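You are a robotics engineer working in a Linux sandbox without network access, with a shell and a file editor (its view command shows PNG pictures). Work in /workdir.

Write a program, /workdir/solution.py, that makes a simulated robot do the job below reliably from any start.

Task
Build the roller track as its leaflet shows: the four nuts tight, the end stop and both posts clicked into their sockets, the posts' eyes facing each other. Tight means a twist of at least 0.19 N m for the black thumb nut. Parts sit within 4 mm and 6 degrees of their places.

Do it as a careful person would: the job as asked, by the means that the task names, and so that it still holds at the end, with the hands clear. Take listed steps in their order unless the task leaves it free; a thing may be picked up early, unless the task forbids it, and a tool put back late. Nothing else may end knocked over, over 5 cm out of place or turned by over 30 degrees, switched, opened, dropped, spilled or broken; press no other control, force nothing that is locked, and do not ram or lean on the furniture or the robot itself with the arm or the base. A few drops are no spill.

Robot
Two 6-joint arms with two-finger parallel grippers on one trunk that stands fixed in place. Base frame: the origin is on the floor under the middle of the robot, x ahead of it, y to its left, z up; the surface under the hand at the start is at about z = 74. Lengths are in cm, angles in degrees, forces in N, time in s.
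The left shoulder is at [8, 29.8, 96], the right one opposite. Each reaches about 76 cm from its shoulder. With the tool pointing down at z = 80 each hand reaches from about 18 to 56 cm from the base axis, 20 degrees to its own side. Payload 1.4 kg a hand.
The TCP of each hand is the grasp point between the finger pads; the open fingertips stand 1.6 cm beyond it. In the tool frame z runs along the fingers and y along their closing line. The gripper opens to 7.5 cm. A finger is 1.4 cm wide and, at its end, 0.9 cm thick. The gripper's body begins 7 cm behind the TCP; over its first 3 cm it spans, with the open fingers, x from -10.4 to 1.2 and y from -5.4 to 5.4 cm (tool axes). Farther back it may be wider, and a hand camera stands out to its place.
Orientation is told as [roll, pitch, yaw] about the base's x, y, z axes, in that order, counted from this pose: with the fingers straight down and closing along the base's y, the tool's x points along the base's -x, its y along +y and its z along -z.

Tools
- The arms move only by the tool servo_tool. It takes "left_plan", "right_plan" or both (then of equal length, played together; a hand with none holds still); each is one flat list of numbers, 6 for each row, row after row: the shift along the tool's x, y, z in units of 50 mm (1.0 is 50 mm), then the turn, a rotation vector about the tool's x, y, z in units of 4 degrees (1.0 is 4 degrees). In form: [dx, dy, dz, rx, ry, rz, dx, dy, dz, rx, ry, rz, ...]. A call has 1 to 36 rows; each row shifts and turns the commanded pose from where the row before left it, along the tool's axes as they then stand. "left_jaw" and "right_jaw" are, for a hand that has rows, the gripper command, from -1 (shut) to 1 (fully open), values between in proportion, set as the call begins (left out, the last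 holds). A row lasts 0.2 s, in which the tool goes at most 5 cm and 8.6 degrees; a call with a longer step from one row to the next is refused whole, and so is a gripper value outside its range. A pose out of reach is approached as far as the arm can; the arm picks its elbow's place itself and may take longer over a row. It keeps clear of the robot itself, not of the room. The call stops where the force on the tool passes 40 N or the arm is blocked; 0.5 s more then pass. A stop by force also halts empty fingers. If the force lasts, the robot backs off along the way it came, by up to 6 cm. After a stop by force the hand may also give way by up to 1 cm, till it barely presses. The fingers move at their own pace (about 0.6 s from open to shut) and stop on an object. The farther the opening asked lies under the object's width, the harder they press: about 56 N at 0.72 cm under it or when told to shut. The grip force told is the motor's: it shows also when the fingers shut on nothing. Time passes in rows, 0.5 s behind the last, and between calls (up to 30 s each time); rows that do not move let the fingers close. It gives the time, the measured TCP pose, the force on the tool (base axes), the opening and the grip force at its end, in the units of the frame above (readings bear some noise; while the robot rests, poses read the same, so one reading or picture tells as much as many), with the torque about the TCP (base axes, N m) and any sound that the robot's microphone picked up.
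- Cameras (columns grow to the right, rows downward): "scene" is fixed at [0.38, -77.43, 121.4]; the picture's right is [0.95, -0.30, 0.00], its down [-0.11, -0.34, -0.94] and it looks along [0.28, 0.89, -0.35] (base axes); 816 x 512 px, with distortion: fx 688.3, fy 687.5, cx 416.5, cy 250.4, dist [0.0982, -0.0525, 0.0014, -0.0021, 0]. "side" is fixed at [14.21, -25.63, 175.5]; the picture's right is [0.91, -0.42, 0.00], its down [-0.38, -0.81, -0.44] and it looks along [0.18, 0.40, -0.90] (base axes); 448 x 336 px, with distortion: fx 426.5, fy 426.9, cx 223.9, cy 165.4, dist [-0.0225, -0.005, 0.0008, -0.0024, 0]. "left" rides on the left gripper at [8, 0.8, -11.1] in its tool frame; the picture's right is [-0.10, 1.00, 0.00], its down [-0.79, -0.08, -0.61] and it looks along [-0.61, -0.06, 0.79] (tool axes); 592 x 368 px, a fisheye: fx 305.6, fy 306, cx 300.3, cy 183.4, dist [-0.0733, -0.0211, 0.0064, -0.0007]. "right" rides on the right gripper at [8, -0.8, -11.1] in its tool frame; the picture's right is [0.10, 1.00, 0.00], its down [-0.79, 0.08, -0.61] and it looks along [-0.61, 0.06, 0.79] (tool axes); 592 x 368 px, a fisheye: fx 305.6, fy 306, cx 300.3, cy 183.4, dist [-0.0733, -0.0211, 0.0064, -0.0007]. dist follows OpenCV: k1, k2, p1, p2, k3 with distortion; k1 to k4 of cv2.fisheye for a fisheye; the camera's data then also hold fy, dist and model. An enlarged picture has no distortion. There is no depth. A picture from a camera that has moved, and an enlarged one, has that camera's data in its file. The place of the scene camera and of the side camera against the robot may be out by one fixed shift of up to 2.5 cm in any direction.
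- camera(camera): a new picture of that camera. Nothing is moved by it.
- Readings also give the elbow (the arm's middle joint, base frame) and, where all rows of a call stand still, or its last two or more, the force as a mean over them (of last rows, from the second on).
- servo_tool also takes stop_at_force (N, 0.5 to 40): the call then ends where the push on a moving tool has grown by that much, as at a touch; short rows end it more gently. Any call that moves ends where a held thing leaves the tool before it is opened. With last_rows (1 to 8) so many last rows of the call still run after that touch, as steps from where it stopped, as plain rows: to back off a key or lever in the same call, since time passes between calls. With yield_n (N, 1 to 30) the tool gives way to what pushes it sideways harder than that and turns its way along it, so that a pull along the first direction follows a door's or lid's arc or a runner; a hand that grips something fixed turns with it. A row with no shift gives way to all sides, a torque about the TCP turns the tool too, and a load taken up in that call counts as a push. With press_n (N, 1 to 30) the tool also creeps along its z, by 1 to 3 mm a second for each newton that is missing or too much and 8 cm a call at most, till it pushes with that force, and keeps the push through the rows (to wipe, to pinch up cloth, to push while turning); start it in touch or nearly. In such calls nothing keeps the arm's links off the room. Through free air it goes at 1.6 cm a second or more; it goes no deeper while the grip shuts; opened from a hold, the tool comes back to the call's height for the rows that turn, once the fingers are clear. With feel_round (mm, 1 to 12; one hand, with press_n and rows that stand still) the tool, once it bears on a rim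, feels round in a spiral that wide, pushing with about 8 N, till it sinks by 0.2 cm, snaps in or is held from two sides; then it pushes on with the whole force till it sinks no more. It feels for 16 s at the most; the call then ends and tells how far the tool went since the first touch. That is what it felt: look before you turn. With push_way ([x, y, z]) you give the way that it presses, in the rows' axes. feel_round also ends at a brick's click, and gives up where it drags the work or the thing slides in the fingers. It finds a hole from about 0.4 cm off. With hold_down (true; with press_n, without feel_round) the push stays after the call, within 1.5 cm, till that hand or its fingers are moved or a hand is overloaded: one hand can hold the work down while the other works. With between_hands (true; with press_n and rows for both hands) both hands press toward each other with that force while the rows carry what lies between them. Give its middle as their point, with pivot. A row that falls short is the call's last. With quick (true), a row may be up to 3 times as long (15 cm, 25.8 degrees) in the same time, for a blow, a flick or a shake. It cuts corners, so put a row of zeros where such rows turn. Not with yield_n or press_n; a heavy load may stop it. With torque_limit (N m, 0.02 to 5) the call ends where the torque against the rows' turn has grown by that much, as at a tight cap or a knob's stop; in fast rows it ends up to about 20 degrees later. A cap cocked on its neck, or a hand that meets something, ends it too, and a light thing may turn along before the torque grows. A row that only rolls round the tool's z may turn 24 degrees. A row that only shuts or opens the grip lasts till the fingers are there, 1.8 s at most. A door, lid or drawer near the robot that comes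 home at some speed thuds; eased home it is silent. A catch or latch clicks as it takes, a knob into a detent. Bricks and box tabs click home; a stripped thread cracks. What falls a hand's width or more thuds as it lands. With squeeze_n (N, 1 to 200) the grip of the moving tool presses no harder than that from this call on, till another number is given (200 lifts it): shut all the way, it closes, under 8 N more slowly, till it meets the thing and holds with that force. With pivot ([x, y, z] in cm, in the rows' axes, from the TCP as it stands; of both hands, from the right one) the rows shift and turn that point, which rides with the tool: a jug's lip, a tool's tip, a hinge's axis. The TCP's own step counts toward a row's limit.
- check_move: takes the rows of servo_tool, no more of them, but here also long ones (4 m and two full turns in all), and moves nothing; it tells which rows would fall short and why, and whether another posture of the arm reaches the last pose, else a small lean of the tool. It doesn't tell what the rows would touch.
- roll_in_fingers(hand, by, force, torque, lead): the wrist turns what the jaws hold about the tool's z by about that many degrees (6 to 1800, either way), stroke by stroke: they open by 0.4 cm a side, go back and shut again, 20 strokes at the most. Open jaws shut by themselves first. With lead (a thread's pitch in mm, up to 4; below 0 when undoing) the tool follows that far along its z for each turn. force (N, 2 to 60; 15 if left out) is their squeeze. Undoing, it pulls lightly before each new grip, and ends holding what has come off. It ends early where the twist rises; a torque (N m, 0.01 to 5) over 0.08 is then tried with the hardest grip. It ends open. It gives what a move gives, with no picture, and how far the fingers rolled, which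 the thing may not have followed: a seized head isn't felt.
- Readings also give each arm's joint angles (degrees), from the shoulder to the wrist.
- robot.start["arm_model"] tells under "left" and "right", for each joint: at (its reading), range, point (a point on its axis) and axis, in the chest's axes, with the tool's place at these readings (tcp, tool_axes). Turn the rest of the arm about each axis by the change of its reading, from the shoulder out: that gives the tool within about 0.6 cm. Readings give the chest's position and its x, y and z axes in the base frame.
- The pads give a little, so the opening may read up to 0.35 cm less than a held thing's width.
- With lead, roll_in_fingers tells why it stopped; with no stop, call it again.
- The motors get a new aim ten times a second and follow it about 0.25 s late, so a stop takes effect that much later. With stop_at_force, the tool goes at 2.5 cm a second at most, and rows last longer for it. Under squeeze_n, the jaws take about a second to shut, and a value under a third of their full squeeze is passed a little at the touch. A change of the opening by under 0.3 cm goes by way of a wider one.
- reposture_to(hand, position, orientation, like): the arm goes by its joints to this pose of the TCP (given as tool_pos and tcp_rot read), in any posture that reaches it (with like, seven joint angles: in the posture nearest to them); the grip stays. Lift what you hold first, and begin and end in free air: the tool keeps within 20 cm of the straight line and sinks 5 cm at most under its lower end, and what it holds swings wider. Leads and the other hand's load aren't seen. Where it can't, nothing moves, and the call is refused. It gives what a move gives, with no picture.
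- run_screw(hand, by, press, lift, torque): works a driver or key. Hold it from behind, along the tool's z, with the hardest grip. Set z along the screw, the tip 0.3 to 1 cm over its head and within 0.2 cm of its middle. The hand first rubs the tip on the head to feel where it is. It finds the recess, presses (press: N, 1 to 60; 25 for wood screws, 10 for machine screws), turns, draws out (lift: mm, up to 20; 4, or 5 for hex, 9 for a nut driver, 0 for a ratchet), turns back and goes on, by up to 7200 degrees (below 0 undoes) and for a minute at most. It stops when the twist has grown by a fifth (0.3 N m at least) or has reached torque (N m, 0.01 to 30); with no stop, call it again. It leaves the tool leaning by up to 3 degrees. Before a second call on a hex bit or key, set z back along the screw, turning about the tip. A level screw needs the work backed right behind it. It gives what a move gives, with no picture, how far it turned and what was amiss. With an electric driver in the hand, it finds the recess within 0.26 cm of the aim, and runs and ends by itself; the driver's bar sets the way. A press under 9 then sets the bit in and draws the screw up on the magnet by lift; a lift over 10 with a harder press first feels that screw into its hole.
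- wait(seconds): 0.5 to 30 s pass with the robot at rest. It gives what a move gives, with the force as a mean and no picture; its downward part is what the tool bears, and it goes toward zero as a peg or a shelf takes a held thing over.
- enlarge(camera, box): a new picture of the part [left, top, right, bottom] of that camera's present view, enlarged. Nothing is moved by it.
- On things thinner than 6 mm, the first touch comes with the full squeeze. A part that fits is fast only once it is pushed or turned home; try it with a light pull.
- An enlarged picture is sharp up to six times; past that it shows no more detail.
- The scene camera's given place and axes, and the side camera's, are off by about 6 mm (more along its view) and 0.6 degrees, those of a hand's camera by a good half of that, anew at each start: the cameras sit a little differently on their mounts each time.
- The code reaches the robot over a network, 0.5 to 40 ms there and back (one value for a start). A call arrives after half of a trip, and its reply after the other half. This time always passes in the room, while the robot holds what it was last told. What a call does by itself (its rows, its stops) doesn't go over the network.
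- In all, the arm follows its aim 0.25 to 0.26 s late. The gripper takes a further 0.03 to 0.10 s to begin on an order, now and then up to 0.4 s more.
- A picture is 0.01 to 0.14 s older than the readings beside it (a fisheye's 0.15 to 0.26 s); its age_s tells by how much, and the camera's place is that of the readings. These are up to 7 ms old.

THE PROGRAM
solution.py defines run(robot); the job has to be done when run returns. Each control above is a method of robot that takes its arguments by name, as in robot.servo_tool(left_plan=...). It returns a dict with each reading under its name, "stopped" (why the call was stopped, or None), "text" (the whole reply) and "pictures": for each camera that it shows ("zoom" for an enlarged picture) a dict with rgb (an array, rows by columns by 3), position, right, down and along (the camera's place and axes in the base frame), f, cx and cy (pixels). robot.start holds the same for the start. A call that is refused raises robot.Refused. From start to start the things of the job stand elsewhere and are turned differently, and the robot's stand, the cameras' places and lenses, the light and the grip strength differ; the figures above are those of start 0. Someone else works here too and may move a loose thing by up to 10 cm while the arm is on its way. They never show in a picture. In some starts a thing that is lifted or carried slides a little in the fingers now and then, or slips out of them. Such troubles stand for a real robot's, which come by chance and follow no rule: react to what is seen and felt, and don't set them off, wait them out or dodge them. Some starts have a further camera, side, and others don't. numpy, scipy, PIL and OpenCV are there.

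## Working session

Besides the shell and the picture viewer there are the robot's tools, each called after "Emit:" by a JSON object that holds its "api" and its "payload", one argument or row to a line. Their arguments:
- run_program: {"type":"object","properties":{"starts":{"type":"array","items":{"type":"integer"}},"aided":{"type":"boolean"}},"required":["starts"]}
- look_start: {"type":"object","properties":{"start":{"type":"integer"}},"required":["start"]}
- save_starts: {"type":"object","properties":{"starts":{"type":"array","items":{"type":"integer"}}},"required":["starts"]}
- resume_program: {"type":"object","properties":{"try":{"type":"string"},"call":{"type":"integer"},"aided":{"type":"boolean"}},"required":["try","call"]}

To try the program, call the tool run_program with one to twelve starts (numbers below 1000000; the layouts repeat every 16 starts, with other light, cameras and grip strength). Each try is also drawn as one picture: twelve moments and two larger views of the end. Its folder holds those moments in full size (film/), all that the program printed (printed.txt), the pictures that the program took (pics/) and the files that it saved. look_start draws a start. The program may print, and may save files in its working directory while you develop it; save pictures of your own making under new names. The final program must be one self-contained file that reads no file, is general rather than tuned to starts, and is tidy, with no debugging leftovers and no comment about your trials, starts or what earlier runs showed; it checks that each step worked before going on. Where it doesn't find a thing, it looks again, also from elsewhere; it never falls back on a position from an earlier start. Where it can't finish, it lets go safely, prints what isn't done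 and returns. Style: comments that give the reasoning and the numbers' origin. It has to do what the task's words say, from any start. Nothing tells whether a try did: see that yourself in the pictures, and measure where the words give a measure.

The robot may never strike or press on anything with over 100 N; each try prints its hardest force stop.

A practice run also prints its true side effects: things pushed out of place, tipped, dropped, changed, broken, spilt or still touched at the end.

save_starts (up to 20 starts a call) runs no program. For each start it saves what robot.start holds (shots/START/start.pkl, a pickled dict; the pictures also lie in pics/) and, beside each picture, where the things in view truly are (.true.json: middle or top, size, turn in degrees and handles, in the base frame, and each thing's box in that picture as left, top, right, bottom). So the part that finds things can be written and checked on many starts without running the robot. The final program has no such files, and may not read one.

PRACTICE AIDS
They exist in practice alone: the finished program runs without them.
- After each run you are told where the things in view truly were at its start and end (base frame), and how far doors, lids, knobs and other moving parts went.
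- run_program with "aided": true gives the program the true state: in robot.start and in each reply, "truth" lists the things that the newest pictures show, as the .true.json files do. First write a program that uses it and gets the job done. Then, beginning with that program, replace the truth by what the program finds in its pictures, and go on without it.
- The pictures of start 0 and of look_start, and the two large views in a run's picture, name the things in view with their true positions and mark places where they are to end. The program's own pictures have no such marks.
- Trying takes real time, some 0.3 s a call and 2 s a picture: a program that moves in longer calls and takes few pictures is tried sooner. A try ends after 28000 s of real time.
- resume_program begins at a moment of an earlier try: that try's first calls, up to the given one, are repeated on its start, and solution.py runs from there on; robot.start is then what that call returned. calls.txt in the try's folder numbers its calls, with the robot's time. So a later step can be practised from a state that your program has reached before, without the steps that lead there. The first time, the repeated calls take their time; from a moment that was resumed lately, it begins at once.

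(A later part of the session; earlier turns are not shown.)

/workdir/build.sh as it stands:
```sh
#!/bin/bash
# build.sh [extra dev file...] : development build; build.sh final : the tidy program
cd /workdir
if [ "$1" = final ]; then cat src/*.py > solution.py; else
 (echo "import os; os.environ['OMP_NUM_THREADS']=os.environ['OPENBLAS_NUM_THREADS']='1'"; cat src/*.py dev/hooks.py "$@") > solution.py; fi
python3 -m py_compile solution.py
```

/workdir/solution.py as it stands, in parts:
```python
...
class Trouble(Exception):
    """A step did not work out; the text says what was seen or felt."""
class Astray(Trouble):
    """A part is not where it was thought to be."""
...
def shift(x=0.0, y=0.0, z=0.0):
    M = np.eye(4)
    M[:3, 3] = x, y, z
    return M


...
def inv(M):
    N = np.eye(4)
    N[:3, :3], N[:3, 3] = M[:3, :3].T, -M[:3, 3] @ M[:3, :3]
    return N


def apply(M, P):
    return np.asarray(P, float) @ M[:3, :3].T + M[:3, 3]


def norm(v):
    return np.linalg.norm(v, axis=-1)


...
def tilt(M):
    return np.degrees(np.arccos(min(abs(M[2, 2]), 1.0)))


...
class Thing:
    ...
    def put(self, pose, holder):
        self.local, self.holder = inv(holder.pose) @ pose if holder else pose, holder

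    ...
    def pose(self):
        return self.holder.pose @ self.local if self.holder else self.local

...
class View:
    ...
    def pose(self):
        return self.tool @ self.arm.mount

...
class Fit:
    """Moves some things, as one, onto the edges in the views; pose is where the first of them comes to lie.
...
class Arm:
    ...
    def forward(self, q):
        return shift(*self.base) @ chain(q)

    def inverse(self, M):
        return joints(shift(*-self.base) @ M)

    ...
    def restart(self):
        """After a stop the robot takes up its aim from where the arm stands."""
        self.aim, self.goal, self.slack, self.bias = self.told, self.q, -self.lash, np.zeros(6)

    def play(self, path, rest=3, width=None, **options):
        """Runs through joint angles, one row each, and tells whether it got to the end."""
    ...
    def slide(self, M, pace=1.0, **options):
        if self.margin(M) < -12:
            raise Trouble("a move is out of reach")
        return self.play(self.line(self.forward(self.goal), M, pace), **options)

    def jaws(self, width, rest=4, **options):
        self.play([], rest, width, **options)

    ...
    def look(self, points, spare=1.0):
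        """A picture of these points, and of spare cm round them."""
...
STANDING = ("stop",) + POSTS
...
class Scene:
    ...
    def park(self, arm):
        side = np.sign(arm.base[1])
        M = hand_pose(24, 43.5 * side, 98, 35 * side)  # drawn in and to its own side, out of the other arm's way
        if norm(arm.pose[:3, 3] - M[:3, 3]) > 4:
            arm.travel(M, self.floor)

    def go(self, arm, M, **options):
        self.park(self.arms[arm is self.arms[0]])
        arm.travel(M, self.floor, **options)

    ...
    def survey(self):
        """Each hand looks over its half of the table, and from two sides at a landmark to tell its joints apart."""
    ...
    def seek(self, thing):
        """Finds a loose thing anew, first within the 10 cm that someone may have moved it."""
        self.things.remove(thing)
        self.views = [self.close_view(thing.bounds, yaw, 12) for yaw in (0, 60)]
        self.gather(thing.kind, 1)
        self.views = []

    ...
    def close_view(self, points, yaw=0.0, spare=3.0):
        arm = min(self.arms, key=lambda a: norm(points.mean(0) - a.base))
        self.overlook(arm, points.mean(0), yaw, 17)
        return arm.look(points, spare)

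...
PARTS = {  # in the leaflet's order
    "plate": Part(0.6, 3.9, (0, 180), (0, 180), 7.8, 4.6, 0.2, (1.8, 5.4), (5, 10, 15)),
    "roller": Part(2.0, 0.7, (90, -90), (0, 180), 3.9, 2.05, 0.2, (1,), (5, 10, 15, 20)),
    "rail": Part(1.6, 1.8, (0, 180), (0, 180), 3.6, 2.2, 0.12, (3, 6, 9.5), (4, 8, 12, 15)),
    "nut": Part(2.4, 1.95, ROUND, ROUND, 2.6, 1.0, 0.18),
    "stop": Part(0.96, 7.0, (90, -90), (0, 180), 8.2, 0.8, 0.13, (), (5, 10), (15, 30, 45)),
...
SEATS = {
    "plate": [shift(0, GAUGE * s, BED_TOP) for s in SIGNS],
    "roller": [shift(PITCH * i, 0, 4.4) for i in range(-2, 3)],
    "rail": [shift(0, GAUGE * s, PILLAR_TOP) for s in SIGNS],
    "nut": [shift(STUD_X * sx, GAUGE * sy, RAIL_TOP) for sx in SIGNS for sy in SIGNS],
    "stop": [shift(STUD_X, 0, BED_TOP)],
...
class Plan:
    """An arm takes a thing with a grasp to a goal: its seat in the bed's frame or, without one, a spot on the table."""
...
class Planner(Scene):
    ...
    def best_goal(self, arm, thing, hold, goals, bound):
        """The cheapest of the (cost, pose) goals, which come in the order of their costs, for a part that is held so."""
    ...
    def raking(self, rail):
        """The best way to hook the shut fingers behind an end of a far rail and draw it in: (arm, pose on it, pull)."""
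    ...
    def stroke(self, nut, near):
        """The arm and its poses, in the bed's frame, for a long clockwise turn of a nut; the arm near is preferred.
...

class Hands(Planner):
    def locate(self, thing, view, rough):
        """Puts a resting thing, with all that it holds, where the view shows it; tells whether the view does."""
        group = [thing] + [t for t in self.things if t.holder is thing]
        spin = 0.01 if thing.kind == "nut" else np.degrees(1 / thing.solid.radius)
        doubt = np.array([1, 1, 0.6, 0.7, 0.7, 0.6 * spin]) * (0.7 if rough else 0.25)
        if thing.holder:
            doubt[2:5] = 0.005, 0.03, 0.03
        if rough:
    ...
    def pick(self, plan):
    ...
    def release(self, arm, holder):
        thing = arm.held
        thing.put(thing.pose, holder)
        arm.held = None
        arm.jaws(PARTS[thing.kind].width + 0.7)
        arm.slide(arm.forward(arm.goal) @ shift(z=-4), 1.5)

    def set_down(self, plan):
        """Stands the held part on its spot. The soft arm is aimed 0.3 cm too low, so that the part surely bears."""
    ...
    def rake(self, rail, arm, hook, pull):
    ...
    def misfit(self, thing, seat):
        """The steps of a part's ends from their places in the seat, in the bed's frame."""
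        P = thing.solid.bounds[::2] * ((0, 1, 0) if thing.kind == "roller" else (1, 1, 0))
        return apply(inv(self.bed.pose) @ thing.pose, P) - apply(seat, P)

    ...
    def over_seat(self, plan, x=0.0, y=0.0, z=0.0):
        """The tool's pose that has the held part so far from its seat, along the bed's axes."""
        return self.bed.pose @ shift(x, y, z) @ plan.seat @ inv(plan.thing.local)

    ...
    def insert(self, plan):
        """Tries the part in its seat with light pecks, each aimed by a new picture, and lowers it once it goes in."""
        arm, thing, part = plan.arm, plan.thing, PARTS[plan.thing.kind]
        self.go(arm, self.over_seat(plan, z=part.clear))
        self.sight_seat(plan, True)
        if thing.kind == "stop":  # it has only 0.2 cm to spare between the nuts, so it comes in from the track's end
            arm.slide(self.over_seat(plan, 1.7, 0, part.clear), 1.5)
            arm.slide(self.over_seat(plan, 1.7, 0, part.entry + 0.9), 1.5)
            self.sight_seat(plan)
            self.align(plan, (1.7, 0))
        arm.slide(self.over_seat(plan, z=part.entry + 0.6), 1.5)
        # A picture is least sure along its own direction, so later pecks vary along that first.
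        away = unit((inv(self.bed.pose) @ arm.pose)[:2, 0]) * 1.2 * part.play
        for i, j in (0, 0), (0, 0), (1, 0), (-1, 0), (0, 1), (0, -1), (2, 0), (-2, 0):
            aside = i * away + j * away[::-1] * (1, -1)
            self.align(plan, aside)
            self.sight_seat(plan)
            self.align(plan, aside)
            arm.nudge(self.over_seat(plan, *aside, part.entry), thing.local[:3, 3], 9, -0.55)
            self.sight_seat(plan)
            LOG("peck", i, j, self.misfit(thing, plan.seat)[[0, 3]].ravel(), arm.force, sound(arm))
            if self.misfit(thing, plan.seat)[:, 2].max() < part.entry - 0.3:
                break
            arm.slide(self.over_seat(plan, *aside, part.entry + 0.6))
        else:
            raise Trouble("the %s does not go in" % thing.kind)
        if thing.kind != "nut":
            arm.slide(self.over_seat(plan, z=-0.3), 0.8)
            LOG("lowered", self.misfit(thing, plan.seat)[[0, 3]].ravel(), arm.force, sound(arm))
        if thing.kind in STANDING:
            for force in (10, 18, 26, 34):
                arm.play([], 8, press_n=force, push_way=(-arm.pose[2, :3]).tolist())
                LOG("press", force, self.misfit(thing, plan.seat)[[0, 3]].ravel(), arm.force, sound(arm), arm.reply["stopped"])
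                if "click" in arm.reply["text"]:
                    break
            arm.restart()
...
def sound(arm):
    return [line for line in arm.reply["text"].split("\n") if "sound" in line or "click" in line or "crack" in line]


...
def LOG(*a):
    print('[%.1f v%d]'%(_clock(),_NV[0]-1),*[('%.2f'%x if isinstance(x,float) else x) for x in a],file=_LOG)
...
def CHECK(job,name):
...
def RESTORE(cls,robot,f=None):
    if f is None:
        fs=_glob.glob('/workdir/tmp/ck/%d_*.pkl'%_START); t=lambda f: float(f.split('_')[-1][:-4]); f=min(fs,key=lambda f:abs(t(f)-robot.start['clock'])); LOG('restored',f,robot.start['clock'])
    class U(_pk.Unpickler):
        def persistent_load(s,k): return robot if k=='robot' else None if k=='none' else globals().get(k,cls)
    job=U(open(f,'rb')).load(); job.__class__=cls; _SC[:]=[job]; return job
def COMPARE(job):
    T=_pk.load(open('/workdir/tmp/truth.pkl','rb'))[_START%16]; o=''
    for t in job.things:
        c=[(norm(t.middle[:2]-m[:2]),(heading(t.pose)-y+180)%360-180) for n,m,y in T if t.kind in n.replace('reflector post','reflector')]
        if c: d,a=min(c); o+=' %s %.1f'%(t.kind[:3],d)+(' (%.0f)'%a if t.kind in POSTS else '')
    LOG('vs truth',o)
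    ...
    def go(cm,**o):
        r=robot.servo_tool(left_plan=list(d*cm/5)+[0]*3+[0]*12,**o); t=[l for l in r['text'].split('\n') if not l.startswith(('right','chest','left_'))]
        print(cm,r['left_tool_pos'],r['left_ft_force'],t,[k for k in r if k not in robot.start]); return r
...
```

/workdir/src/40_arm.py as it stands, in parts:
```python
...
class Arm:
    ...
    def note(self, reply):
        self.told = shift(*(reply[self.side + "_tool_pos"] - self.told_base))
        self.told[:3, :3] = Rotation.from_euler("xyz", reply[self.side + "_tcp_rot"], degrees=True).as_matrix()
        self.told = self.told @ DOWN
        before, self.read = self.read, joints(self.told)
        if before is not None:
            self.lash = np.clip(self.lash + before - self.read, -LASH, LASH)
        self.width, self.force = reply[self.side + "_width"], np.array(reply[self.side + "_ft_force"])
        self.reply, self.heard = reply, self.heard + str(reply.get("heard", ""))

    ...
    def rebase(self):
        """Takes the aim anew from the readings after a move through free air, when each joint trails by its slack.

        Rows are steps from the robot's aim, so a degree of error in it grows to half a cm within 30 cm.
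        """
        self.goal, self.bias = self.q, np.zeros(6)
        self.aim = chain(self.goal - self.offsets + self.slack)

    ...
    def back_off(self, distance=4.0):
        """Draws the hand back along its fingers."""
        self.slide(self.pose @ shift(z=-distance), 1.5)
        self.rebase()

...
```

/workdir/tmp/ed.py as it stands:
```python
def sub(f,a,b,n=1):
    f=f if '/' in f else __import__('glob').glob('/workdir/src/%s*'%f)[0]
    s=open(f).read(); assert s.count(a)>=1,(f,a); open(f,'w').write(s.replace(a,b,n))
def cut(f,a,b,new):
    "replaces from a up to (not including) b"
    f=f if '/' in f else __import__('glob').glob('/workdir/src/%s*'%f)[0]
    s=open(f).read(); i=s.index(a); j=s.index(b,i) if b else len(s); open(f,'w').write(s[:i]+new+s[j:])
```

```bash
cd /workdir && PYTHONPATH=tmp python3 - <<'P'
from ed import *
sub('70','''        arm.slide(arm.forward(arm.goal) @ shift(z=-4), 1.5)

    def set_down''','''        arm.back_off()

    def set_down''')
sub('70','''        self.go(arm, self.over_seat(plan, z=part.clear))
''','''        self.go(arm, self.over_seat(plan, z=part.clear))
        arm.heard = ""
''')
sub('70',', arm.force, sound(arm))\n            if self',', arm.force, arm.heard)\n            if self')
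cut('70','''        if thing.kind != "nut":
            arm.slide(self.over_seat(plan, z=-0.3)''',None,'''        if thing.kind == "nut":  # it drops onto the thread by itself
            return
        arm.slide(self.over_seat(plan, z=-0.3), 0.8)
        LOG("lowered", self.misfit(thing, plan.seat)[[0, 3]].ravel(), arm.force, arm.heard)
        if thing.kind in STANDING:
            # The soft arm presses some 6 N harder for each step; the sockets take their parts with a snap.
            for depth in (0.55, 0.8, 1.05, 1.3):
                if "snap" not in arm.heard.split("pop")[-1] and arm.force[2] < 25:
                    arm.slide(self.over_seat(plan, z=-depth))
                    LOG("press", self.misfit(thing, plan.seat)[[0, 3]].ravel(), arm.force, arm.heard)
            if "snap" not in arm.heard.split("pop")[-1]:
                raise Trouble("the %s does not click" % thing.kind)

    def seated(self, thing, view):
        """Whether a view shows the part within the task's 0.4 cm of where it should be on the bed."""
        if not (self.locate(self.bed, view, False) or self.locate(self.bed, view, True)):
            return False
        fit = Fit([thing], [view], (0.2, 0.2, 0.2, 1, 1, 1), (0.3, 0.15, 0.08), self.things)
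        LOG("placed", thing.kind, fit.x, fit.score, fit.count, norm(apply(fit.move, thing.bounds) - thing.bounds).max())
        return fit.score > 0.4 and norm(apply(fit.move, thing.bounds) - thing.bounds).max() < 0.4

    def confirm(self, arm, thing):
        if not (self.seated(thing, arm.look(thing.bounds, 4)) or
                any(self.seated(thing, self.close_view(thing.bounds, yaw, 5)) for yaw in (0, 70))):
            raise Astray("the %s is not in its seat" % thing.kind)

    def tighten(self, nut, near):
        """Runs a nut down in strokes of the wrist, then twists it in small steps till the torque reads TIGHT."""
        arm, poses = self.stroke(nut, near)
        LOG("stroke", arm.side, len(poses), tilt(poses[0]))
        self.go(arm, self.bed.pose @ poses[0] @ shift(z=-2.5), width=3.8)
        self.locate(self.bed, arm.look(nut.bounds, 4), True)
        arm.slide(shift(z=0.15) @ self.bed.pose @ poses[0])
        # Each stroke sinks a little more than the thread's 0.1 cm a turn, to keep the nut on it.
        path = [arm.inverse(shift(z=z) @ self.bed.pose @ M) for z, M in zip(np.linspace(0.15, 0, len(poses)), poses)]
        small_steps = [a + (b - a) * t for a, b in zip(path[:6], path[1:]) for t in (1 / 3, 2 / 3, 1)]
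        squeeze, snug = 22, False
        for k in range(6 + 400 // len(path)):  # the thread takes six turns; this allows nine
            arm.jaws(0, 5, squeeze_n=squeeze)
            if arm.width < PARTS["nut"].width - 0.5:
                raise Astray("the nut is not on its stud")
            before = arm.torque[2], arm.width, apply(inv(self.bed.pose @ nut.local), arm.pose[:3, 3])
            tight = False
            if snug:
                for q in small_steps:
                    arm.play([q], 1)
                    LOG("  twist", q[5] - path[0][5], arm.q[5] - path[0][5], arm.torque, arm.heard)
                    tight = arm.torque[2] >= TIGHT
                    if tight:
                        break
                squeeze, snug = squeeze + 8 * (arm.torque[2] > TIGHT / 2), False  # the fingers may have slipped round it
                HOOK("tight", self, arm, path, tight)
            else:
                snug = not arm.play(path[1:], 1, torque_limit=0.22)
            LOG("turn", k, *before, "->", arm.torque[2], apply(inv(self.bed.pose @ nut.local), arm.pose[:3, 3]), arm.force, arm.reply["stopped"], arm.heard)
            arm.jaws(3.8)
            arm.restart()
            if tight:
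                return arm.back_off(3)
            done = np.argmin([abs(q[5] - arm.q[5]) for q in path])
            arm.play(path[done::-1], 2)
            arm.rebase()
            if abs(arm.q - path[0]).max() > 0.5:
                arm.play(path[:1], 2)
        raise Trouble("the nut does not get tight")

''')
sub('70','''class Hands(Planner):''','''TIGHT = 0.32  # N m: the task's 0.19, and up to 0.1 of the wrist's own friction in the reading


class Hands(Planner):''')
sub('40','''        self.reply, self.heard =''','''        self.torque = np.array(reply[self.side + "_torque"])
        self.reply, self.heard =''')
open('src/80_job.py','w').write('''
# ---------------------------------------------------------------------------------------------------------------- job

class Job(Hands):
    def install(self, plan):
        """Takes a part and carries out its plan; tells whether it is in its seat afterwards."""
        arm, thing = plan.arm, plan.thing
        self.pick(plan)
        if plan.seat is None:
            self.set_down(plan)
            return False
        self.insert(plan)
        self.release(arm, self.bed)
        thing.local = plan.seat
        if thing.kind == "nut":
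            thing.local = shift(z=0.55) @ plan.seat  # where the thread begins
            self.confirm(arm, thing)
            self.tighten(thing, arm)
            thing.local = plan.seat
        self.confirm(arm, thing)
        return True

    def fill(self, kind, seat):
        """Gets a part of a kind into a seat, starting afresh after whatever goes wrong."""
        relays = 0
        for _ in range(8):
            things = sorted((thing for thing in self.things if thing.kind == kind and thing.holder is not self.bed),
                            key=lambda thing: norm(thing.middle - self.arms[0].base))
            plan = self.plan(things, seat, relays < 3)
            hook = kind == "rail" and (not plan or plan.cost > 6.5) and self.raking(things[0])
            if not plan and not hook:
                raise Trouble("no grasp brings a %s to its seat" % kind)
            arm, thing = (hook[0], things[0]) if hook else (plan.arm, plan.thing)
            LOG("RAKE", arm.side, hook[2], tilt(hook[1])) if hook else LOG("PLAN", kind, arm.side, plan.cost, thing.middle, plan.grasp.hold[:3, 3], "tilt %.0f" % tilt(plan.grasp.hold), plan.grasp.roll, plan.grasp.swivel, plan.goal[:2, 3] if plan.seat is None else "")
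            try:
                if hook:
                    self.rake(thing, *hook)
                elif self.install(plan):
                    return
                relays += not hook
            except Trouble as trouble:
                print("Trying again:", trouble)
                LOG("TROUBLE", trouble, arm.heard)
                CHECK(self, "trouble")
                if isinstance(trouble, Astray):
                    self.recover(arm, thing)
                else:
                    self.let_go(arm)
        raise Trouble("a %s could not be put in" % kind)

    def recover(self, arm, thing):
        """Frees the hand from a part that is not where it should be, and finds the part."""
        arm.held = None
        thing.put(thing.pose, None)
        arm.jaws(max(arm.width, PARTS[thing.kind].width + 0.8))
        arm.back_off()
        self.seek(thing)

    def let_go(self, arm):
        """Frees the hand, standing what it holds on a free spot."""
        if arm.held:
            arm.slide(shift(z=2) @ arm.pose)
            thing = arm.held
            spots = self.spots(thing, SEATS[thing.kind][0])
            cost, goal = self.best_goal(arm, thing, inv(thing.local), spots, 25)
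            if goal is None:
                raise Trouble("there is no room to put the %s down" % thing.kind)
            self.set_down(Plan(cost, thing, arm, None, goal))
        else:
            arm.jaws(max(arm.width, 1) + 0.8)
            arm.back_off()

''')
open('dev/e11.py','w').write('''_DID=[]
def HOOK(name,job,arm,path,tight):
    if not tight or _DID or _START not in (32,34,35): return
    _DID.append(1); q=arm.goal; d=(path[1]-path[0])/3*(1 if _START!=34 else -1)
    if _START==32: arm.jaws(0,5,squeeze_n=200)
    for i in range(1,22):
        arm.play([q+d*i],1); LOG('  EXP',arm.goal[5]-path[0][5],arm.q[5]-path[0][5],arm.torque,arm.heard)
def run(robot):
    try:
        if robot.start['clock']>1: job=RESTORE(Job,robot)
        else: job=Job(robot); job.survey(); COMPARE(job); CHECK(job,'survey')
        for kind in PARTS:
            for k,seat in enumerate(SEATS[kind]):
                if any(t.holder is job.bed and t.kind==kind and norm(t.local[:3,3]-seat[:3,3])<1.5 for t in job.things): continue
                if kind=='nut' and not any(t.holder is job.bed and t.kind=='rail' and t.local[1,3]*seat[1,3]>0 for t in job.things): continue
                if kind=='roller' and sum(t.holder is job.bed and t.kind=='plate' for t in job.things)<2: continue
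                try: job.fill(kind,seat); CHECK(job,'%s%d'%(kind,k))
                except (Trouble,KeyError,IndexError):
                    LOG('FAILED',kind,k,_tb.format_exc())
                    if any(a.held for a in job.arms): return
        for a in job.arms: job.park(a)
    except Exception: LOG(_tb.format_exc())
''')
P
./build.sh dev/e11.py && python3 -m pyflakes solution.py 2>/dev/null | head
```

```text
(no output)
```

Emit:
{"api": "run_program", "payload": {
  "starts": [32,33,34,35,36,37,38,39,40,41,42,43]
}}

```text
start 32: the program ran to its end; ended at 1816 s after 867 calls; force stops 0; side effects: none; picture: runs/021_start32/film.png
truly, at the start (base frame, cm): track bed middle [31.3, 27.6, 77.9], turned -95.0 degrees; notched side plate middle [50.4, 30.7, 77.1], turned -111.0 degrees; guide rail middle [50.0, -5.5, 74.6], turned -90.0 degrees; notched side plate middle [55.3, 28.8, 77.1], turned -111.0 degrees; guide rail middle [57.3, 5.8, 74.6], turned -96.0 degrees; track roller middle [29.3, 6.5, 76.0], turned -90.0 degrees; track roller middle [29.3, 2.9, 76.0], turned -90.0 degrees; track roller middle [29.3, -0.7, 76.0], turned -90.0 degrees; track roller middle [29.3, -4.3, 76.0], turned -90.0 degrees; track roller middle [29.3, -7.9, 76.0], turned -90.0 degrees; black thumb nut middle [39.8, 8.9, 74.7], turned 82.0 degrees; black thumb nut middle [39.9, -10.7, 74.7], turned -100.0 degrees; black thumb nut middle [21.8, -5.5, 74.7], turned -131.0 degrees; black thumb nut middle [42.1, -16.2, 74.7], turned -91.0 degrees; light sender middle [45.4, 6.0, 78.2], turned 102.0 degrees; reflector post middle [43.0, -2.4, 78.2], turned -102.0 degrees
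truly, at the end (base frame, cm): track bed middle [31.3, 27.6, 77.9], turned -95.0 degrees; notched side plate middle [34.9, 27.4, 77.3], turned 85.0 degrees; guide rail middle [34.9, 27.4, 80.2], turned 85.0 degrees; notched side plate middle [27.7, 28.0, 77.3], turned 85.0 degrees; guide rail middle [27.7, 28.0, 80.2], turned -95.0 degrees; track roller middle [31.7, 34.9, 78.4], turned -95.0 degrees; track roller middle [31.4, 31.3, 78.4], turned -95.0 degrees; track roller middle [31.1, 27.7, 78.4], turned -95.0 degrees; track roller middle [30.8, 24.2, 78.4], turned -95.0 degrees; track roller middle [30.5, 20.6, 78.4], turned -95.0 degrees; black thumb nut middle [34.0, 16.5, 81.5], turned -87.0 degrees; black thumb nut middle [26.8, 17.2, 81.5], turned 133.0 degrees; black thumb nut middle [21.8, -5.5, 74.7], turned -131.0 degrees; black thumb nut middle [35.8, 38.1, 81.5], turned 9.0 degrees; light sender middle [25.2, 28.1, 79.2], turned -96.0 degrees; reflector post middle [37.4, 27.1, 79.2], turned -95.0 degrees
Trying again: the fingers shut to 0.0 cm on the nut
Trying again: the nut does not show where it was
Trying again: the stop cannot be taken as planned
Trying again: the stop does not go in

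start 33: the program ran to its end; ended at 1735 s after 887 calls; force stops 0; side effects: track nut1 is still touched; picture: runs/021_start33/film.png
truly, at the start (base frame, cm): track bed middle [43.9, 29.2, 77.9], turned -93.0 degrees; notched side plate middle [57.0, 21.1, 77.1], turned -91.0 degrees; guide rail middle [61.7, -4.5, 74.6], turned -91.0 degrees; notched side plate middle [62.2, 21.0, 77.1], turned -91.0 degrees; guide rail middle [67.2, -9.8, 74.6], turned -94.0 degrees; track roller middle [38.8, 2.6, 76.0], turned -83.0 degrees; track roller middle [39.2, -1.0, 76.0], turned -83.0 degrees; track roller middle [39.7, -4.5, 76.0], turned -83.0 degrees; track roller middle [40.1, -8.1, 76.0], turned -83.0 degrees; track roller middle [40.5, -11.7, 76.0], turned -83.0 degrees; black thumb nut middle [41.1, 11.1, 74.7], turned -69.0 degrees; black thumb nut middle [48.2, -11.5, 74.7], turned 85.0 degrees; black thumb nut middle [55.5, -16.3, 74.7], turned 92.0 degrees; black thumb nut middle [57.5, 2.1, 74.7], turned -31.0 degrees; light sender middle [48.3, -4.7, 78.2], turned 26.0 degrees; reflector post middle [68.8, 32.7, 78.2], turned 125.0 degrees
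truly, at the end (base frame, cm): track bed middle [43.9, 29.2, 77.9], turned -93.0 degrees; notched side plate middle [47.5, 29.1, 77.3], turned 87.0 degrees; guide rail middle [47.5, 29.0, 80.2], turned -93.0 degrees; notched side plate middle [40.3, 29.5, 77.3], turned 87.0 degrees; guide rail middle [59.3, -16.2, 74.6], turned -69.0 degrees; track roller middle [44.2, 36.5, 78.4], turned -93.0 degrees; track roller middle [44.0, 32.9, 78.4], turned -93.0 degrees; track roller middle [39.7, -4.9, 76.0], turned -83.0 degrees; track roller middle [43.6, 25.7, 78.4], turned -93.0 degrees; track roller middle [43.4, 22.1, 78.4], turned -93.0 degrees; black thumb nut middle [46.9, 18.2, 81.5], turned -1.0 degrees; black thumb nut middle [48.0, 40.5, 84.2], turned 110.0 degrees; black thumb nut middle [55.5, -16.3, 74.7], turned 92.0 degrees; black thumb nut middle [48.1, 39.8, 81.5], turned 73.0 degrees; light sender middle [48.3, -4.7, 78.2], turned 26.0 degrees; reflector post middle [68.8, 32.7, 78.2], turned 125.0 degrees
Trying again: the roller does not show where it was
Trying again: the fingers shut to 0.0 cm on the rail
Trying again: the nut does not get tight
Trying again: the nut cannot be taken as planned
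Trying again: the nut does not go in
Trying again: the nut does not go in

start 34: the program ran to its end; ended at 2706 s after 1499 calls; force stops 0; side effects: none; picture: runs/021_start34/film.png
truly, at the start (base frame, cm): track bed middle [33.9, 32.3, 77.9], turned -95.0 degrees; notched side plate middle [46.7, 31.0, 77.1], turned -90.0 degrees; guide rail middle [53.2, 2.1, 74.6], turned 93.0 degrees; notched side plate middle [51.9, 31.0, 77.1], turned -90.0 degrees; guide rail middle [58.2, 8.5, 74.6], turned -87.0 degrees; track roller middle [31.1, 12.6, 76.0], turned -91.0 degrees; track roller middle [31.1, 9.0, 76.0], turned -91.0 degrees; track roller middle [31.1, 5.4, 76.0], turned -91.0 degrees; track roller middle [31.0, 1.8, 76.0], turned -91.0 degrees; track roller middle [31.0, -1.8, 76.0], turned -91.0 degrees; black thumb nut middle [57.1, 28.2, 74.7], turned 37.0 degrees; black thumb nut middle [50.3, 44.9, 74.7], turned 158.0 degrees; black thumb nut middle [45.5, 4.1, 74.7], turned 36.0 degrees; black thumb nut middle [33.3, -7.6, 74.7], turned 103.0 degrees; light sender middle [56.7, 23.6, 78.2], turned 83.0 degrees; reflector post middle [42.4, 14.3, 78.2], turned -72.0 degrees
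truly, at the end (base frame, cm): track bed middle [33.9, 32.7, 77.9], turned -95.0 degrees; notched side plate middle [37.5, 32.4, 77.3], turned 85.0 degrees; guide rail middle [34.8, 49.1, 77.8], turned -75.0 degrees; notched side plate middle [30.3, 33.1, 77.3], turned 85.0 degrees; guide rail middle [35.5, 32.5, 80.2], turned 96.0 degrees; track roller middle [34.4, 39.9, 78.4], turned 85.0 degrees; track roller middle [34.1, 36.3, 78.4], turned -95.0 degrees; track roller middle [33.8, 32.8, 78.4], turned -95.0 degrees; track roller middle [33.5, 29.2, 78.4], turned -95.0 degrees; track roller middle [33.2, 25.6, 78.4], turned -95.0 degrees; black thumb nut middle [57.1, 28.2, 74.7], turned 37.0 degrees; black thumb nut middle [36.7, 21.7, 81.5], turned -92.0 degrees; black thumb nut middle [45.5, 4.1, 74.7], turned 36.0 degrees; black thumb nut middle [38.4, 43.2, 81.5], turned -15.0 degrees; light sender middle [27.8, 33.2, 79.3], turned -95.0 degrees; reflector post middle [42.8, 14.3, 78.2], turned -165.0 degrees
Trying again: the rail is not in its seat
Trying again: the rail does not show where it was
Trying again: the stop does not go in
Trying again: the stop does not go in
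Trying again: the stop does not go in
Trying again: the stop does not go in
Trying again: the stop does not go in
Trying again: the stop does not go in
Trying again: the stop does not go in
Trying again: the stop does not click
Trying again: the bed does not show where it was
Trying again: the bed does not show where it was
Trying again: the bed does not show where it was
Trying again: the bed does not show where it was
Trying again: the bed does not show where it was
Trying again: the bed does not show where it was
Trying again: the bed does not show where it was
Trying again: the bed does not show where it was
Trying again: the sender is not in its seat

start 35: the program ran to its end; ended at 2548 s after 1268 calls; force stops 0; side effects: none; picture: runs/021_start35/film.png
truly, at the start (base frame, cm): track bed middle [34.3, 36.5, 77.9], turned 91.0 degrees; notched side plate middle [50.2, 37.5, 77.1], turned -108.0 degrees; guide rail middle [50.5, -10.6, 74.6], turned -2.0 degrees; notched side plate middle [55.1, 35.9, 77.1], turned -108.0 degrees; guide rail middle [54.7, 6.8, 74.6], turned 120.0 degrees; track roller middle [29.8, 12.2, 76.0], turned -93.0 degrees; track roller middle [29.7, 8.6, 76.0], turned -93.0 degrees; track roller middle [29.5, 5.0, 76.0], turned -93.0 degrees; track roller middle [29.3, 1.4, 76.0], turned -93.0 degrees; track roller middle [29.2, -2.2, 76.0], turned -93.0 degrees; black thumb nut middle [58.4, 21.6, 74.7], turned 124.0 degrees; black thumb nut middle [20.4, 5.2, 74.7], turned -171.0 degrees; black thumb nut middle [22.4, 22.5, 74.7], turned -41.0 degrees; black thumb nut middle [22.5, -11.8, 74.7], turned -129.0 degrees; light sender middle [32.5, 19.0, 78.2], turned -160.0 degrees; reflector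 post middle [44.0, 20.0, 78.2], turned -4.0 degrees
truly, at the end (base frame, cm): track bed middle [33.9, 35.5, 77.9], turned 89.0 degrees; notched side plate middle [30.3, 35.5, 77.3], turned -91.0 degrees; guide rail middle [37.5, 35.4, 80.2], turned 89.0 degrees; notched side plate middle [37.6, 35.5, 77.3], turned -91.0 degrees; guide rail middle [30.4, 35.5, 80.2], turned -91.0 degrees; track roller middle [33.7, 28.3, 78.4], turned -91.0 degrees; track roller middle [33.7, 31.9, 78.4], turned -91.0 degrees; track roller middle [33.8, 35.5, 78.4], turned -91.0 degrees; track roller middle [33.8, 39.1, 78.4], turned -91.0 degrees; track roller middle [33.9, 42.7, 78.4], turned -91.0 degrees; black thumb nut middle [37.7, 46.3, 81.5], turned -44.0 degrees; black thumb nut middle [30.5, 46.4, 81.5], turned -112.0 degrees; black thumb nut middle [37.4, 24.7, 81.5], turned 154.0 degrees; black thumb nut middle [30.2, 24.8, 81.5], turned 126.0 degrees; light sender middle [40.1, 35.4, 79.2], turned 89.0 degrees; reflector post middle [27.8, 35.6, 79.2], turned 90.0 degrees
Trying again: the nut does not go in
Trying again: the nut does not go in
Trying again: the stop does not go in
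Trying again: the stop does not go in
Trying again: the fingers shut to 0.0 cm on the stop

start 36: the program ran to its end; ended at 2500 s after 1635 calls; force stops 26, the hardest at 51 N; side effects: none; picture: runs/021_start36/film.png
truly, at the start (base frame, cm): track bed middle [44.6, 27.1, 77.9], turned -90.0 degrees; notched side plate middle [59.2, 30.0, 77.1], turned -92.0 degrees; guide rail middle [62.9, 1.6, 74.6], turned -85.0 degrees; notched side plate middle [64.4, 29.8, 77.1], turned -92.0 degrees; guide rail middle [67.2, 1.0, 74.6], turned -90.0 degrees; track roller middle [42.4, 5.8, 76.0], turned -96.0 degrees; track roller middle [42.1, 2.2, 76.0], turned -96.0 degrees; track roller middle [41.7, -1.3, 76.0], turned -96.0 degrees; track roller middle [41.4, -4.9, 76.0], turned -96.0 degrees; track roller middle [41.0, -8.5, 76.0], turned -96.0 degrees; black thumb nut middle [32.0, 19.3, 74.7], turned 167.0 degrees; black thumb nut middle [31.9, -9.8, 74.7], turned -114.0 degrees; black thumb nut middle [55.5, 8.7, 74.7], turned -49.0 degrees; black thumb nut middle [45.4, -14.8, 74.7], turned -33.0 degrees; light sender middle [53.6, -7.6, 78.2], turned -113.0 degrees; reflector post middle [35.8, -14.8, 78.2], turned 65.0 degrees
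truly, at the end (base frame, cm): track bed middle [44.6, 27.1, 77.9], turned -90.0 degrees; notched side plate middle [56.7, 31.9, 74.3], turned 89.0 degrees; guide rail middle [41.0, 27.1, 80.2], turned 90.0 degrees; notched side plate middle [45.1, 39.8, 76.8], turned 90.0 degrees; guide rail middle [67.2, 1.0, 74.6], turned -90.0 degrees; track roller middle [42.4, 5.4, 76.0], turned -96.0 degrees; track roller middle [42.0, 1.9, 76.0], turned -96.0 degrees; track roller middle [41.7, -1.7, 76.0], turned -96.0 degrees; track roller middle [41.3, -5.3, 76.0], turned -96.0 degrees; track roller middle [41.0, -8.9, 76.0], turned -96.0 degrees; black thumb nut middle [41.0, 16.3, 81.5], turned -3.0 degrees; black thumb nut middle [41.0, 37.9, 81.5], turned 82.0 degrees; black thumb nut middle [55.5, 8.7, 74.7], turned -49.0 degrees; black thumb nut middle [45.4, -14.8, 74.7], turned -33.0 degrees; light sender middle [38.5, 27.1, 79.2], turned -90.0 degrees; reflector post middle [50.8, 27.1, 79.2], turned -90.0 degrees
Trying again: the plate does not go in
Trying again: the plate does not go in
Trying again: the plate does not go in
Trying again: the fingers shut to 0.0 cm on the plate
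Trying again: the plate does not show where it was
Trying again: the rail does not go in
Trying again: the rail does not go in
Trying again: the rail does not go in
Trying again: the rail does not go in
Trying again: the rail does not go in
Trying again: the rail does not go in
Trying again: the rail does not go in
Trying again: the reflector does not go in
Trying again: the reflector does not go in

start 37: the program ran to its end; ended at 1934 s after 1147 calls; force stops 0; side effects: none; picture: runs/021_start37/film.png
truly, at the start (base frame, cm): track bed middle [43.3, 34.0, 77.9], turned -81.0 degrees; notched side plate middle [56.8, 24.9, 77.1], turned -93.0 degrees; guide rail middle [59.7, 0.3, 74.6], turned -74.0 degrees; notched side plate middle [62.0, 24.6, 77.1], turned -93.0 degrees; guide rail middle [68.0, 13.3, 74.6], turned 97.0 degrees; track roller middle [39.3, 6.4, 76.0], turned -90.0 degrees; track roller middle [39.3, 2.8, 76.0], turned -90.0 degrees; track roller middle [39.3, -0.8, 76.0], turned -90.0 degrees; track roller middle [39.3, -4.4, 76.0], turned -90.0 degrees; track roller middle [39.3, -8.0, 76.0], turned -90.0 degrees; black thumb nut middle [34.1, 13.2, 74.7], turned 100.0 degrees; black thumb nut middle [50.5, -14.1, 74.7], turned -140.0 degrees; black thumb nut middle [40.3, 12.3, 74.7], turned 126.0 degrees; black thumb nut middle [31.7, 5.0, 74.7], turned 135.0 degrees; light sender middle [48.5, -8.9, 78.2], turned -15.0 degrees; reflector post middle [67.1, -7.9, 78.2], turned -155.0 degrees
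truly, at the end (base frame, cm): track bed middle [43.3, 34.0, 77.9], turned -81.0 degrees; notched side plate middle [46.9, 34.6, 77.3], turned 99.0 degrees; guide rail middle [46.8, 34.5, 80.2], turned -81.0 degrees; notched side plate middle [39.8, 33.6, 77.3], turned 99.0 degrees; guide rail middle [68.0, 13.3, 74.6], turned 97.0 degrees; track roller middle [42.1, 41.2, 78.4], turned -81.0 degrees; track roller middle [42.7, 37.7, 78.4], turned -81.0 degrees; track roller middle [43.2, 34.1, 78.4], turned -81.0 degrees; track roller middle [43.7, 30.6, 78.4], turned -81.0 degrees; track roller middle [44.3, 27.0, 78.4], turned -81.0 degrees; black thumb nut middle [48.5, 23.9, 81.5], turned 157.0 degrees; black thumb nut middle [50.5, -14.1, 74.7], turned -140.0 degrees; black thumb nut middle [40.3, 12.3, 74.7], turned 126.0 degrees; black thumb nut middle [45.3, 45.2, 81.5], turned -92.0 degrees; light sender middle [37.3, 33.1, 79.2], turned -82.0 degrees; reflector post middle [67.1, -7.9, 78.2], turned -155.0 degrees
Trying again: the stop does not click
Trying again: the stop does not go in
Trying again: the stop does not go in
Trying again: the stop does not go in
Trying again: the stop does not go in
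Trying again: the stop does not go in
Trying again: the stop does not go in
Trying again: the stop does not go in

start 38: the program ran to its end; ended at 230 s after 83 calls; force stops 0; side effects: none; picture: runs/021_start38/film.png
truly, at the start (base frame, cm): track bed middle [34.1, 14.6, 77.9], turned -91.0 degrees; notched side plate middle [49.3, 18.7, 77.1], turned -100.0 degrees; guide rail middle [52.4, -9.0, 74.6], turned -90.0 degrees; notched side plate middle [54.5, 17.8, 77.1], turned -100.0 degrees; guide rail middle [58.1, -9.3, 74.6], turned -89.0 degrees; track roller middle [29.3, -3.7, 76.0], turned -97.0 degrees; track roller middle [28.9, -7.2, 76.0], turned -97.0 degrees; track roller middle [28.4, -10.8, 76.0], turned -97.0 degrees; track roller middle [28.0, -14.4, 76.0], turned -97.0 degrees; track roller middle [27.6, -18.0, 76.0], turned -97.0 degrees; black thumb nut middle [50.4, -24.8, 74.7], turned -98.0 degrees; black thumb nut middle [48.1, -2.0, 74.7], turned 89.0 degrees; black thumb nut middle [39.9, -5.0, 74.7], turned -19.0 degrees; black thumb nut middle [40.7, -25.6, 74.7], turned -154.0 degrees; light sender middle [40.3, -13.7, 78.2], turned 154.0 degrees; reflector post middle [42.2, -18.9, 78.2], turned 72.0 degrees
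truly, at the end (base frame, cm): track bed middle [34.1, 14.6, 77.9], turned -91.0 degrees; notched side plate middle [49.3, 18.7, 77.1], turned -100.0 degrees; guide rail middle [52.4, -9.0, 74.6], turned -90.0 degrees; notched side plate middle [54.5, 17.8, 77.1], turned -100.0 degrees; guide rail middle [58.1, -9.3, 74.6], turned -89.0 degrees; track roller middle [29.3, -3.7, 76.0], turned -97.0 degrees; track roller middle [28.9, -7.2, 76.0], turned -97.0 degrees; track roller middle [28.4, -10.8, 76.0], turned -97.0 degrees; track roller middle [28.0, -14.4, 76.0], turned -97.0 degrees; track roller middle [27.6, -18.0, 76.0], turned -97.0 degrees; black thumb nut middle [50.4, -24.8, 74.7], turned -98.0 degrees; black thumb nut middle [48.1, -2.0, 74.7], turned 89.0 degrees; black thumb nut middle [39.9, -5.0, 74.7], turned -19.0 degrees; black thumb nut middle [40.7, -25.6, 74.7], turned -154.0 degrees; light sender middle [40.3, -13.7, 78.2], turned 154.0 degrees; reflector post middle [42.2, -18.9, 78.2], turned 72.0 degrees

start 39: the program ran to its end; ended at 2309 s after 1355 calls; force stops 166, the hardest at 62 N; side effects: none; picture: runs/021_start39/film.png
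truly, at the start (base frame, cm): track bed middle [32.1, 19.2, 77.9], turned -85.0 degrees; notched side plate middle [45.1, 19.1, 77.1], turned -88.0 degrees; guide rail middle [52.2, -9.0, 74.6], turned -83.0 degrees; notched side plate middle [50.3, 19.2, 77.1], turned -88.0 degrees; guide rail middle [58.2, -6.1, 74.6], turned -84.0 degrees; track roller middle [26.8, -1.4, 76.0], turned -92.0 degrees; track roller middle [26.7, -5.0, 76.0], turned -92.0 degrees; track roller middle [26.6, -8.6, 76.0], turned -92.0 degrees; track roller middle [26.5, -12.2, 76.0], turned -92.0 degrees; track roller middle [26.4, -15.8, 76.0], turned -92.0 degrees; black thumb nut middle [55.9, 30.0, 74.7], turned -93.0 degrees; black thumb nut middle [38.1, 0.0, 74.7], turned -168.0 degrees; black thumb nut middle [34.6, -16.8, 74.7], turned 29.0 degrees; black thumb nut middle [45.3, -13.1, 74.7], turned 173.0 degrees; light sender middle [43.4, 2.1, 78.2], turned 156.0 degrees; reflector post middle [57.0, 11.5, 78.2], turned -95.0 degrees
truly, at the end (base frame, cm): track bed middle [32.2, 19.2, 77.9], turned -85.0 degrees; notched side plate middle [35.8, 19.5, 77.3], turned 95.0 degrees; guide rail middle [34.3, -9.2, 74.6], turned 94.0 degrees; notched side plate middle [28.6, 19.0, 77.3], turned 94.0 degrees; guide rail middle [28.5, 19.0, 80.2], turned -86.0 degrees; track roller middle [31.5, 26.4, 78.4], turned -86.0 degrees; track roller middle [31.7, 22.9, 78.4], turned 94.0 degrees; track roller middle [32.1, 19.2, 78.4], turned -85.0 degrees; track roller middle [32.3, 15.7, 78.4], turned -85.0 degrees; track roller middle [32.6, 12.1, 78.4], turned 95.0 degrees; black thumb nut middle [29.4, 8.2, 81.5], turned 59.0 degrees; black thumb nut middle [38.1, 0.0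, 74.7], turned -168.0 degrees; black thumb nut middle [27.7, 29.7, 82.1], turned 6.0 degrees; black thumb nut middle [36.8, 38.4, 74.7], turned -158.0 degrees; light sender middle [26.0, 18.7, 79.2], turned -85.0 degrees; reflector post middle [38.3, 19.7, 79.2], turned -86.0 degrees
Trying again: the rail does not show where it was
Trying again: the fingers shut to 0.0 cm on the nut
Trying again: the nut slipped out of the fingers
Trying again: the nut does not go in
Trying again: the nut does not go in
Trying again: the nut does not go in
Trying again: the nut does not go in
Trying again: the nut does not go in
Trying again: the nut does not go in

start 40: the program ran to its end; ended at 724 s after 340 calls; force stops 1, the hardest at 63 N; side effects: patch panel is still touched; track nut2 is still touched; picture: runs/021_start40/film.png
truly, at the start (base frame, cm): track bed middle [29.9, 24.7, 77.9], turned -88.0 degrees; notched side plate middle [42.4, 25.9, 77.1], turned -93.0 degrees; guide rail middle [46.3, 0.7, 74.6], turned -89.0 degrees; notched side plate middle [47.5, 25.6, 77.1], turned -93.0 degrees; guide rail middle [53.7, -0.8, 74.6], turned -92.0 degrees; track roller middle [22.7, 6.2, 76.0], turned -93.0 degrees; track roller middle [22.5, 2.6, 76.0], turned -93.0 degrees; track roller middle [22.3, -0.9, 76.0], turned -93.0 degrees; track roller middle [22.1, -4.5, 76.0], turned -93.0 degrees; track roller middle [21.9, -8.1, 76.0], turned -93.0 degrees; black thumb nut middle [34.4, -11.3, 74.7], turned 138.0 degrees; black thumb nut middle [49.0, -17.6, 74.7], turned -68.0 degrees; black thumb nut middle [53.3, 26.2, 74.7], turned 145.0 degrees; black thumb nut middle [39.9, -1.7, 74.7], turned -27.0 degrees; light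 sender middle [33.9, -6.3, 78.2], turned -126.0 degrees; reflector post middle [33.6, 8.1, 78.2], turned 8.0 degrees
truly, at the end (base frame, cm): track bed middle [29.9, 24.7, 77.9], turned -88.0 degrees; notched side plate middle [33.5, 24.9, 77.3], turned 92.0 degrees; guide rail middle [33.4, 24.8, 80.2], turned 92.0 degrees; notched side plate middle [26.3, 24.6, 77.3], turned 92.0 degrees; guide rail middle [26.3, 24.6, 80.2], turned 92.0 degrees; track roller middle [22.7, 6.2, 76.0], turned -93.0 degrees; track roller middle [22.5, 2.6, 76.0], turned -93.0 degrees; track roller middle [22.3, -0.9, 76.0], turned -93.0 degrees; track roller middle [22.1, -4.5, 76.0], turned -93.0 degrees; track roller middle [21.9, -8.1, 76.0], turned -93.0 degrees; black thumb nut middle [34.4, -11.3, 74.7], turned 138.0 degrees; black thumb nut middle [49.0, -17.6, 74.7], turned -68.0 degrees; black thumb nut middle [50.3, 42.1, 82.6], turned 145.0 degrees; black thumb nut middle [33.9, 14.0, 81.5], turned -157.0 degrees; light sender middle [33.9, -6.3, 78.2], turned -126.0 degrees; reflector post middle [33.6, 8.1, 78.2], turned 8.0 degrees
Trying again: the rail slipped out of the fingers
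Trying again: the nut does not go in

start 41: the program ran to its end; ended at 227 s after 83 calls; force stops 0; side effects: none; picture: runs/021_start41/film.png
truly, at the start (base frame, cm): track bed middle [37.8, 10.5, 77.9], turned -96.0 degrees; notched side plate middle [50.8, 20.1, 77.1], turned -88.0 degrees; guide rail middle [57.8, -12.7, 74.6], turned -93.0 degrees; notched side plate middle [56.0, 20.3, 77.1], turned -88.0 degrees; guide rail middle [61.9, -16.6, 74.6], turned -89.0 degrees; track roller middle [34.9, -9.6, 76.0], turned -91.0 degrees; track roller middle [34.9, -13.2, 76.0], turned -91.0 degrees; track roller middle [34.8, -16.8, 76.0], turned -91.0 degrees; track roller middle [34.7, -20.4, 76.0], turned -91.0 degrees; track roller middle [34.6, -24.0, 76.0], turned -91.0 degrees; black thumb nut middle [54.9, 3.3, 74.7], turned 102.0 degrees; black thumb nut middle [50.5, -4.2, 74.7], turned 51.0 degrees; black thumb nut middle [27.2, -8.2, 74.7], turned -177.0 degrees; black thumb nut middle [57.7, -31.7, 74.7], turned 152.0 degrees; light sender middle [44.2, -22.6, 78.2], turned 92.0 degrees; reflector post middle [48.7, -28.5, 78.2], turned -112.0 degrees
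truly, at the end (base frame, cm): track bed middle [37.8, 10.5, 77.9], turned -96.0 degrees; notched side plate middle [50.8, 20.1, 77.1], turned -88.0 degrees; guide rail middle [57.8, -12.7, 74.6], turned -93.0 degrees; notched side plate middle [56.0, 20.3, 77.1], turned -88.0 degrees; guide rail middle [61.9, -16.6, 74.6], turned -89.0 degrees; track roller middle [34.9, -9.6, 76.0], turned -91.0 degrees; track roller middle [34.9, -13.2, 76.0], turned -91.0 degrees; track roller middle [34.8, -16.8, 76.0], turned -91.0 degrees; track roller middle [34.7, -20.4, 76.0], turned -91.0 degrees; track roller middle [34.6, -24.0, 76.0], turned -91.0 degrees; black thumb nut middle [54.9, 3.3, 74.7], turned 102.0 degrees; black thumb nut middle [50.5, -4.2, 74.7], turned 51.0 degrees; black thumb nut middle [27.2, -8.2, 74.7], turned -177.0 degrees; black thumb nut middle [57.7, -31.7, 74.7], turned 152.0 degrees; light sender middle [44.2, -22.6, 78.2], turned 92.0 degrees; reflector post middle [48.7, -28.5, 78.2], turned -112.0 degrees

start 42: the program ran to its end; ended at 362 s after 208 calls; force stops 1, the hardest at 49 N; side effects: track rail0 is still touched; picture: runs/021_start42/film.png
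truly, at the start (base frame, cm): track bed middle [35.5, 19.5, 77.9], turned -89.0 degrees; notched side plate middle [53.3, 30.4, 77.1], turned -107.0 degrees; guide rail middle [57.4, -4.0, 74.6], turned -90.0 degrees; notched side plate middle [58.2, 28.9, 77.1], turned -107.0 degrees; guide rail middle [61.9, 0.1, 74.6], turned -91.0 degrees; track roller middle [35.7, 0.5, 76.0], turned -98.0 degrees; track roller middle [35.2, -3.0, 76.0], turned -98.0 degrees; track roller middle [34.7, -6.6, 76.0], turned -98.0 degrees; track roller middle [34.1, -10.2, 76.0], turned -98.0 degrees; track roller middle [33.6, -13.7, 76.0], turned -98.0 degrees; black thumb nut middle [44.8, 0.9, 74.7], turned -87.0 degrees; black thumb nut middle [46.7, -9.8, 74.7], turned -63.0 degrees; black thumb nut middle [53.4, 15.5, 74.7], turned -101.0 degrees; black thumb nut middle [52.1, -3.9, 74.7], turned 174.0 degrees; light sender middle [53.0, -9.9, 78.2], turned 68.0 degrees; reflector post middle [49.7, 0.8, 78.2], turned -98.0 degrees
truly, at the end (base frame, cm): track bed middle [35.5, 19.5, 77.9], turned -89.0 degrees; notched side plate middle [39.1, 19.8, 79.5], turned 90.0 degrees; guide rail middle [40.2, 19.2, 86.2], turned 90.0 degrees; notched side plate middle [31.9, 19.8, 79.5], turned -89.0 degrees; guide rail middle [61.9, 0.1, 74.6], turned -91.0 degrees; track roller middle [35.7, 0.5, 76.0], turned -98.0 degrees; track roller middle [35.2, -3.0, 76.0], turned -98.0 degrees; track roller middle [34.7, -6.6, 76.0], turned -98.0 degrees; track roller middle [34.1, -10.2, 76.0], turned -98.0 degrees; track roller middle [33.6, -13.7, 76.0], turned -98.0 degrees; black thumb nut middle [44.8, 0.9, 74.7], turned -87.0 degrees; black thumb nut middle [46.7,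 -9.8, 74.7], turned -63.0 degrees; black thumb nut middle [53.4, 15.5, 74.7], turned -101.0 degrees; black thumb nut middle [52.1, -3.9, 74.7], turned 174.0 degrees; light sender middle [53.0, -9.9, 78.2], turned 68.0 degrees; reflector post middle [49.7, 0.8, 78.2], turned -98.0 degrees
Trying again: the plate is not in its seat
Trying again: the rail does not go in

start 43: the program ran to its end; ended at 451 s after 176 calls; force stops 1, the hardest at 44 N; side effects: track rail1 is still touched; picture: runs/021_start43/film.png
truly, at the start (base frame, cm): track bed middle [37.7, 10.5, 77.9], turned -97.0 degrees; notched side plate middle [52.9, 11.8, 77.1], turned -89.0 degrees; guide rail middle [57.8, -12.6, 74.6], turned -84.0 degrees; notched side plate middle [58.1, 11.9, 77.1], turned -89.0 degrees; guide rail middle [63.7, -16.7, 74.6], turned -88.0 degrees; track roller middle [34.0, -9.2, 76.0], turned -94.0 degrees; track roller middle [33.7, -12.8, 76.0], turned -94.0 degrees; track roller middle [33.5, -16.4, 76.0], turned -94.0 degrees; track roller middle [33.2, -20.0, 76.0], turned -94.0 degrees; track roller middle [33.0, -23.6, 76.0], turned -94.0 degrees; black thumb nut middle [42.9, -8.0, 74.7], turned 29.0 degrees; black thumb nut middle [30.2, -29.2, 74.7], turned 10.0 degrees; black thumb nut middle [43.1, -24.3, 74.7], turned -7.0 degrees; black thumb nut middle [49.7, -8.3, 74.7], turned -119.0 degrees; light sender middle [39.3, -30.2, 78.2], turned -88.0 degrees; reflector post middle [63.3, 15.0, 78.2], turned -144.0 degrees
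truly, at the end (base frame, cm): track bed middle [37.7, 10.5, 77.9], turned -97.0 degrees; notched side plate middle [41.3, 10.1, 77.3], turned 83.0 degrees; guide rail middle [56.3, -12.4, 74.8], turned -85.0 degrees; notched side plate middle [34.2, 11.0, 79.7], turned -97.0 degrees; guide rail middle [34.2, 11.2, 85.5], turned -96.0 degrees; track roller middle [34.0, -9.2, 76.0], turned -94.0 degrees; track roller middle [33.7, -12.8, 76.0], turned -94.0 degrees; track roller middle [33.5, -16.4, 76.0], turned -94.0 degrees; track roller middle [33.2, -20.0, 76.0], turned -94.0 degrees; track roller middle [33.0, -23.6, 76.0], turned -94.0 degrees; black thumb nut middle [42.9, -8.0, 74.7], turned 29.0 degrees; black thumb nut middle [30.2, -29.2, 74.7], turned 10.0 degrees; black thumb nut middle [43.1, -24.3, 74.7], turned -7.0 degrees; black thumb nut middle [49.7, -8.3, 74.7], turned -119.0 degrees; light sender middle [39.3, -30.2, 78.2], turned -88.0 degrees; reflector post middle [63.3, 15.0, 78.2], turned -144.0 degrees
Trying again: the plate is not in its seat
Trying again: the rail slipped out of the fingers
Trying again: a move is out of reach
```

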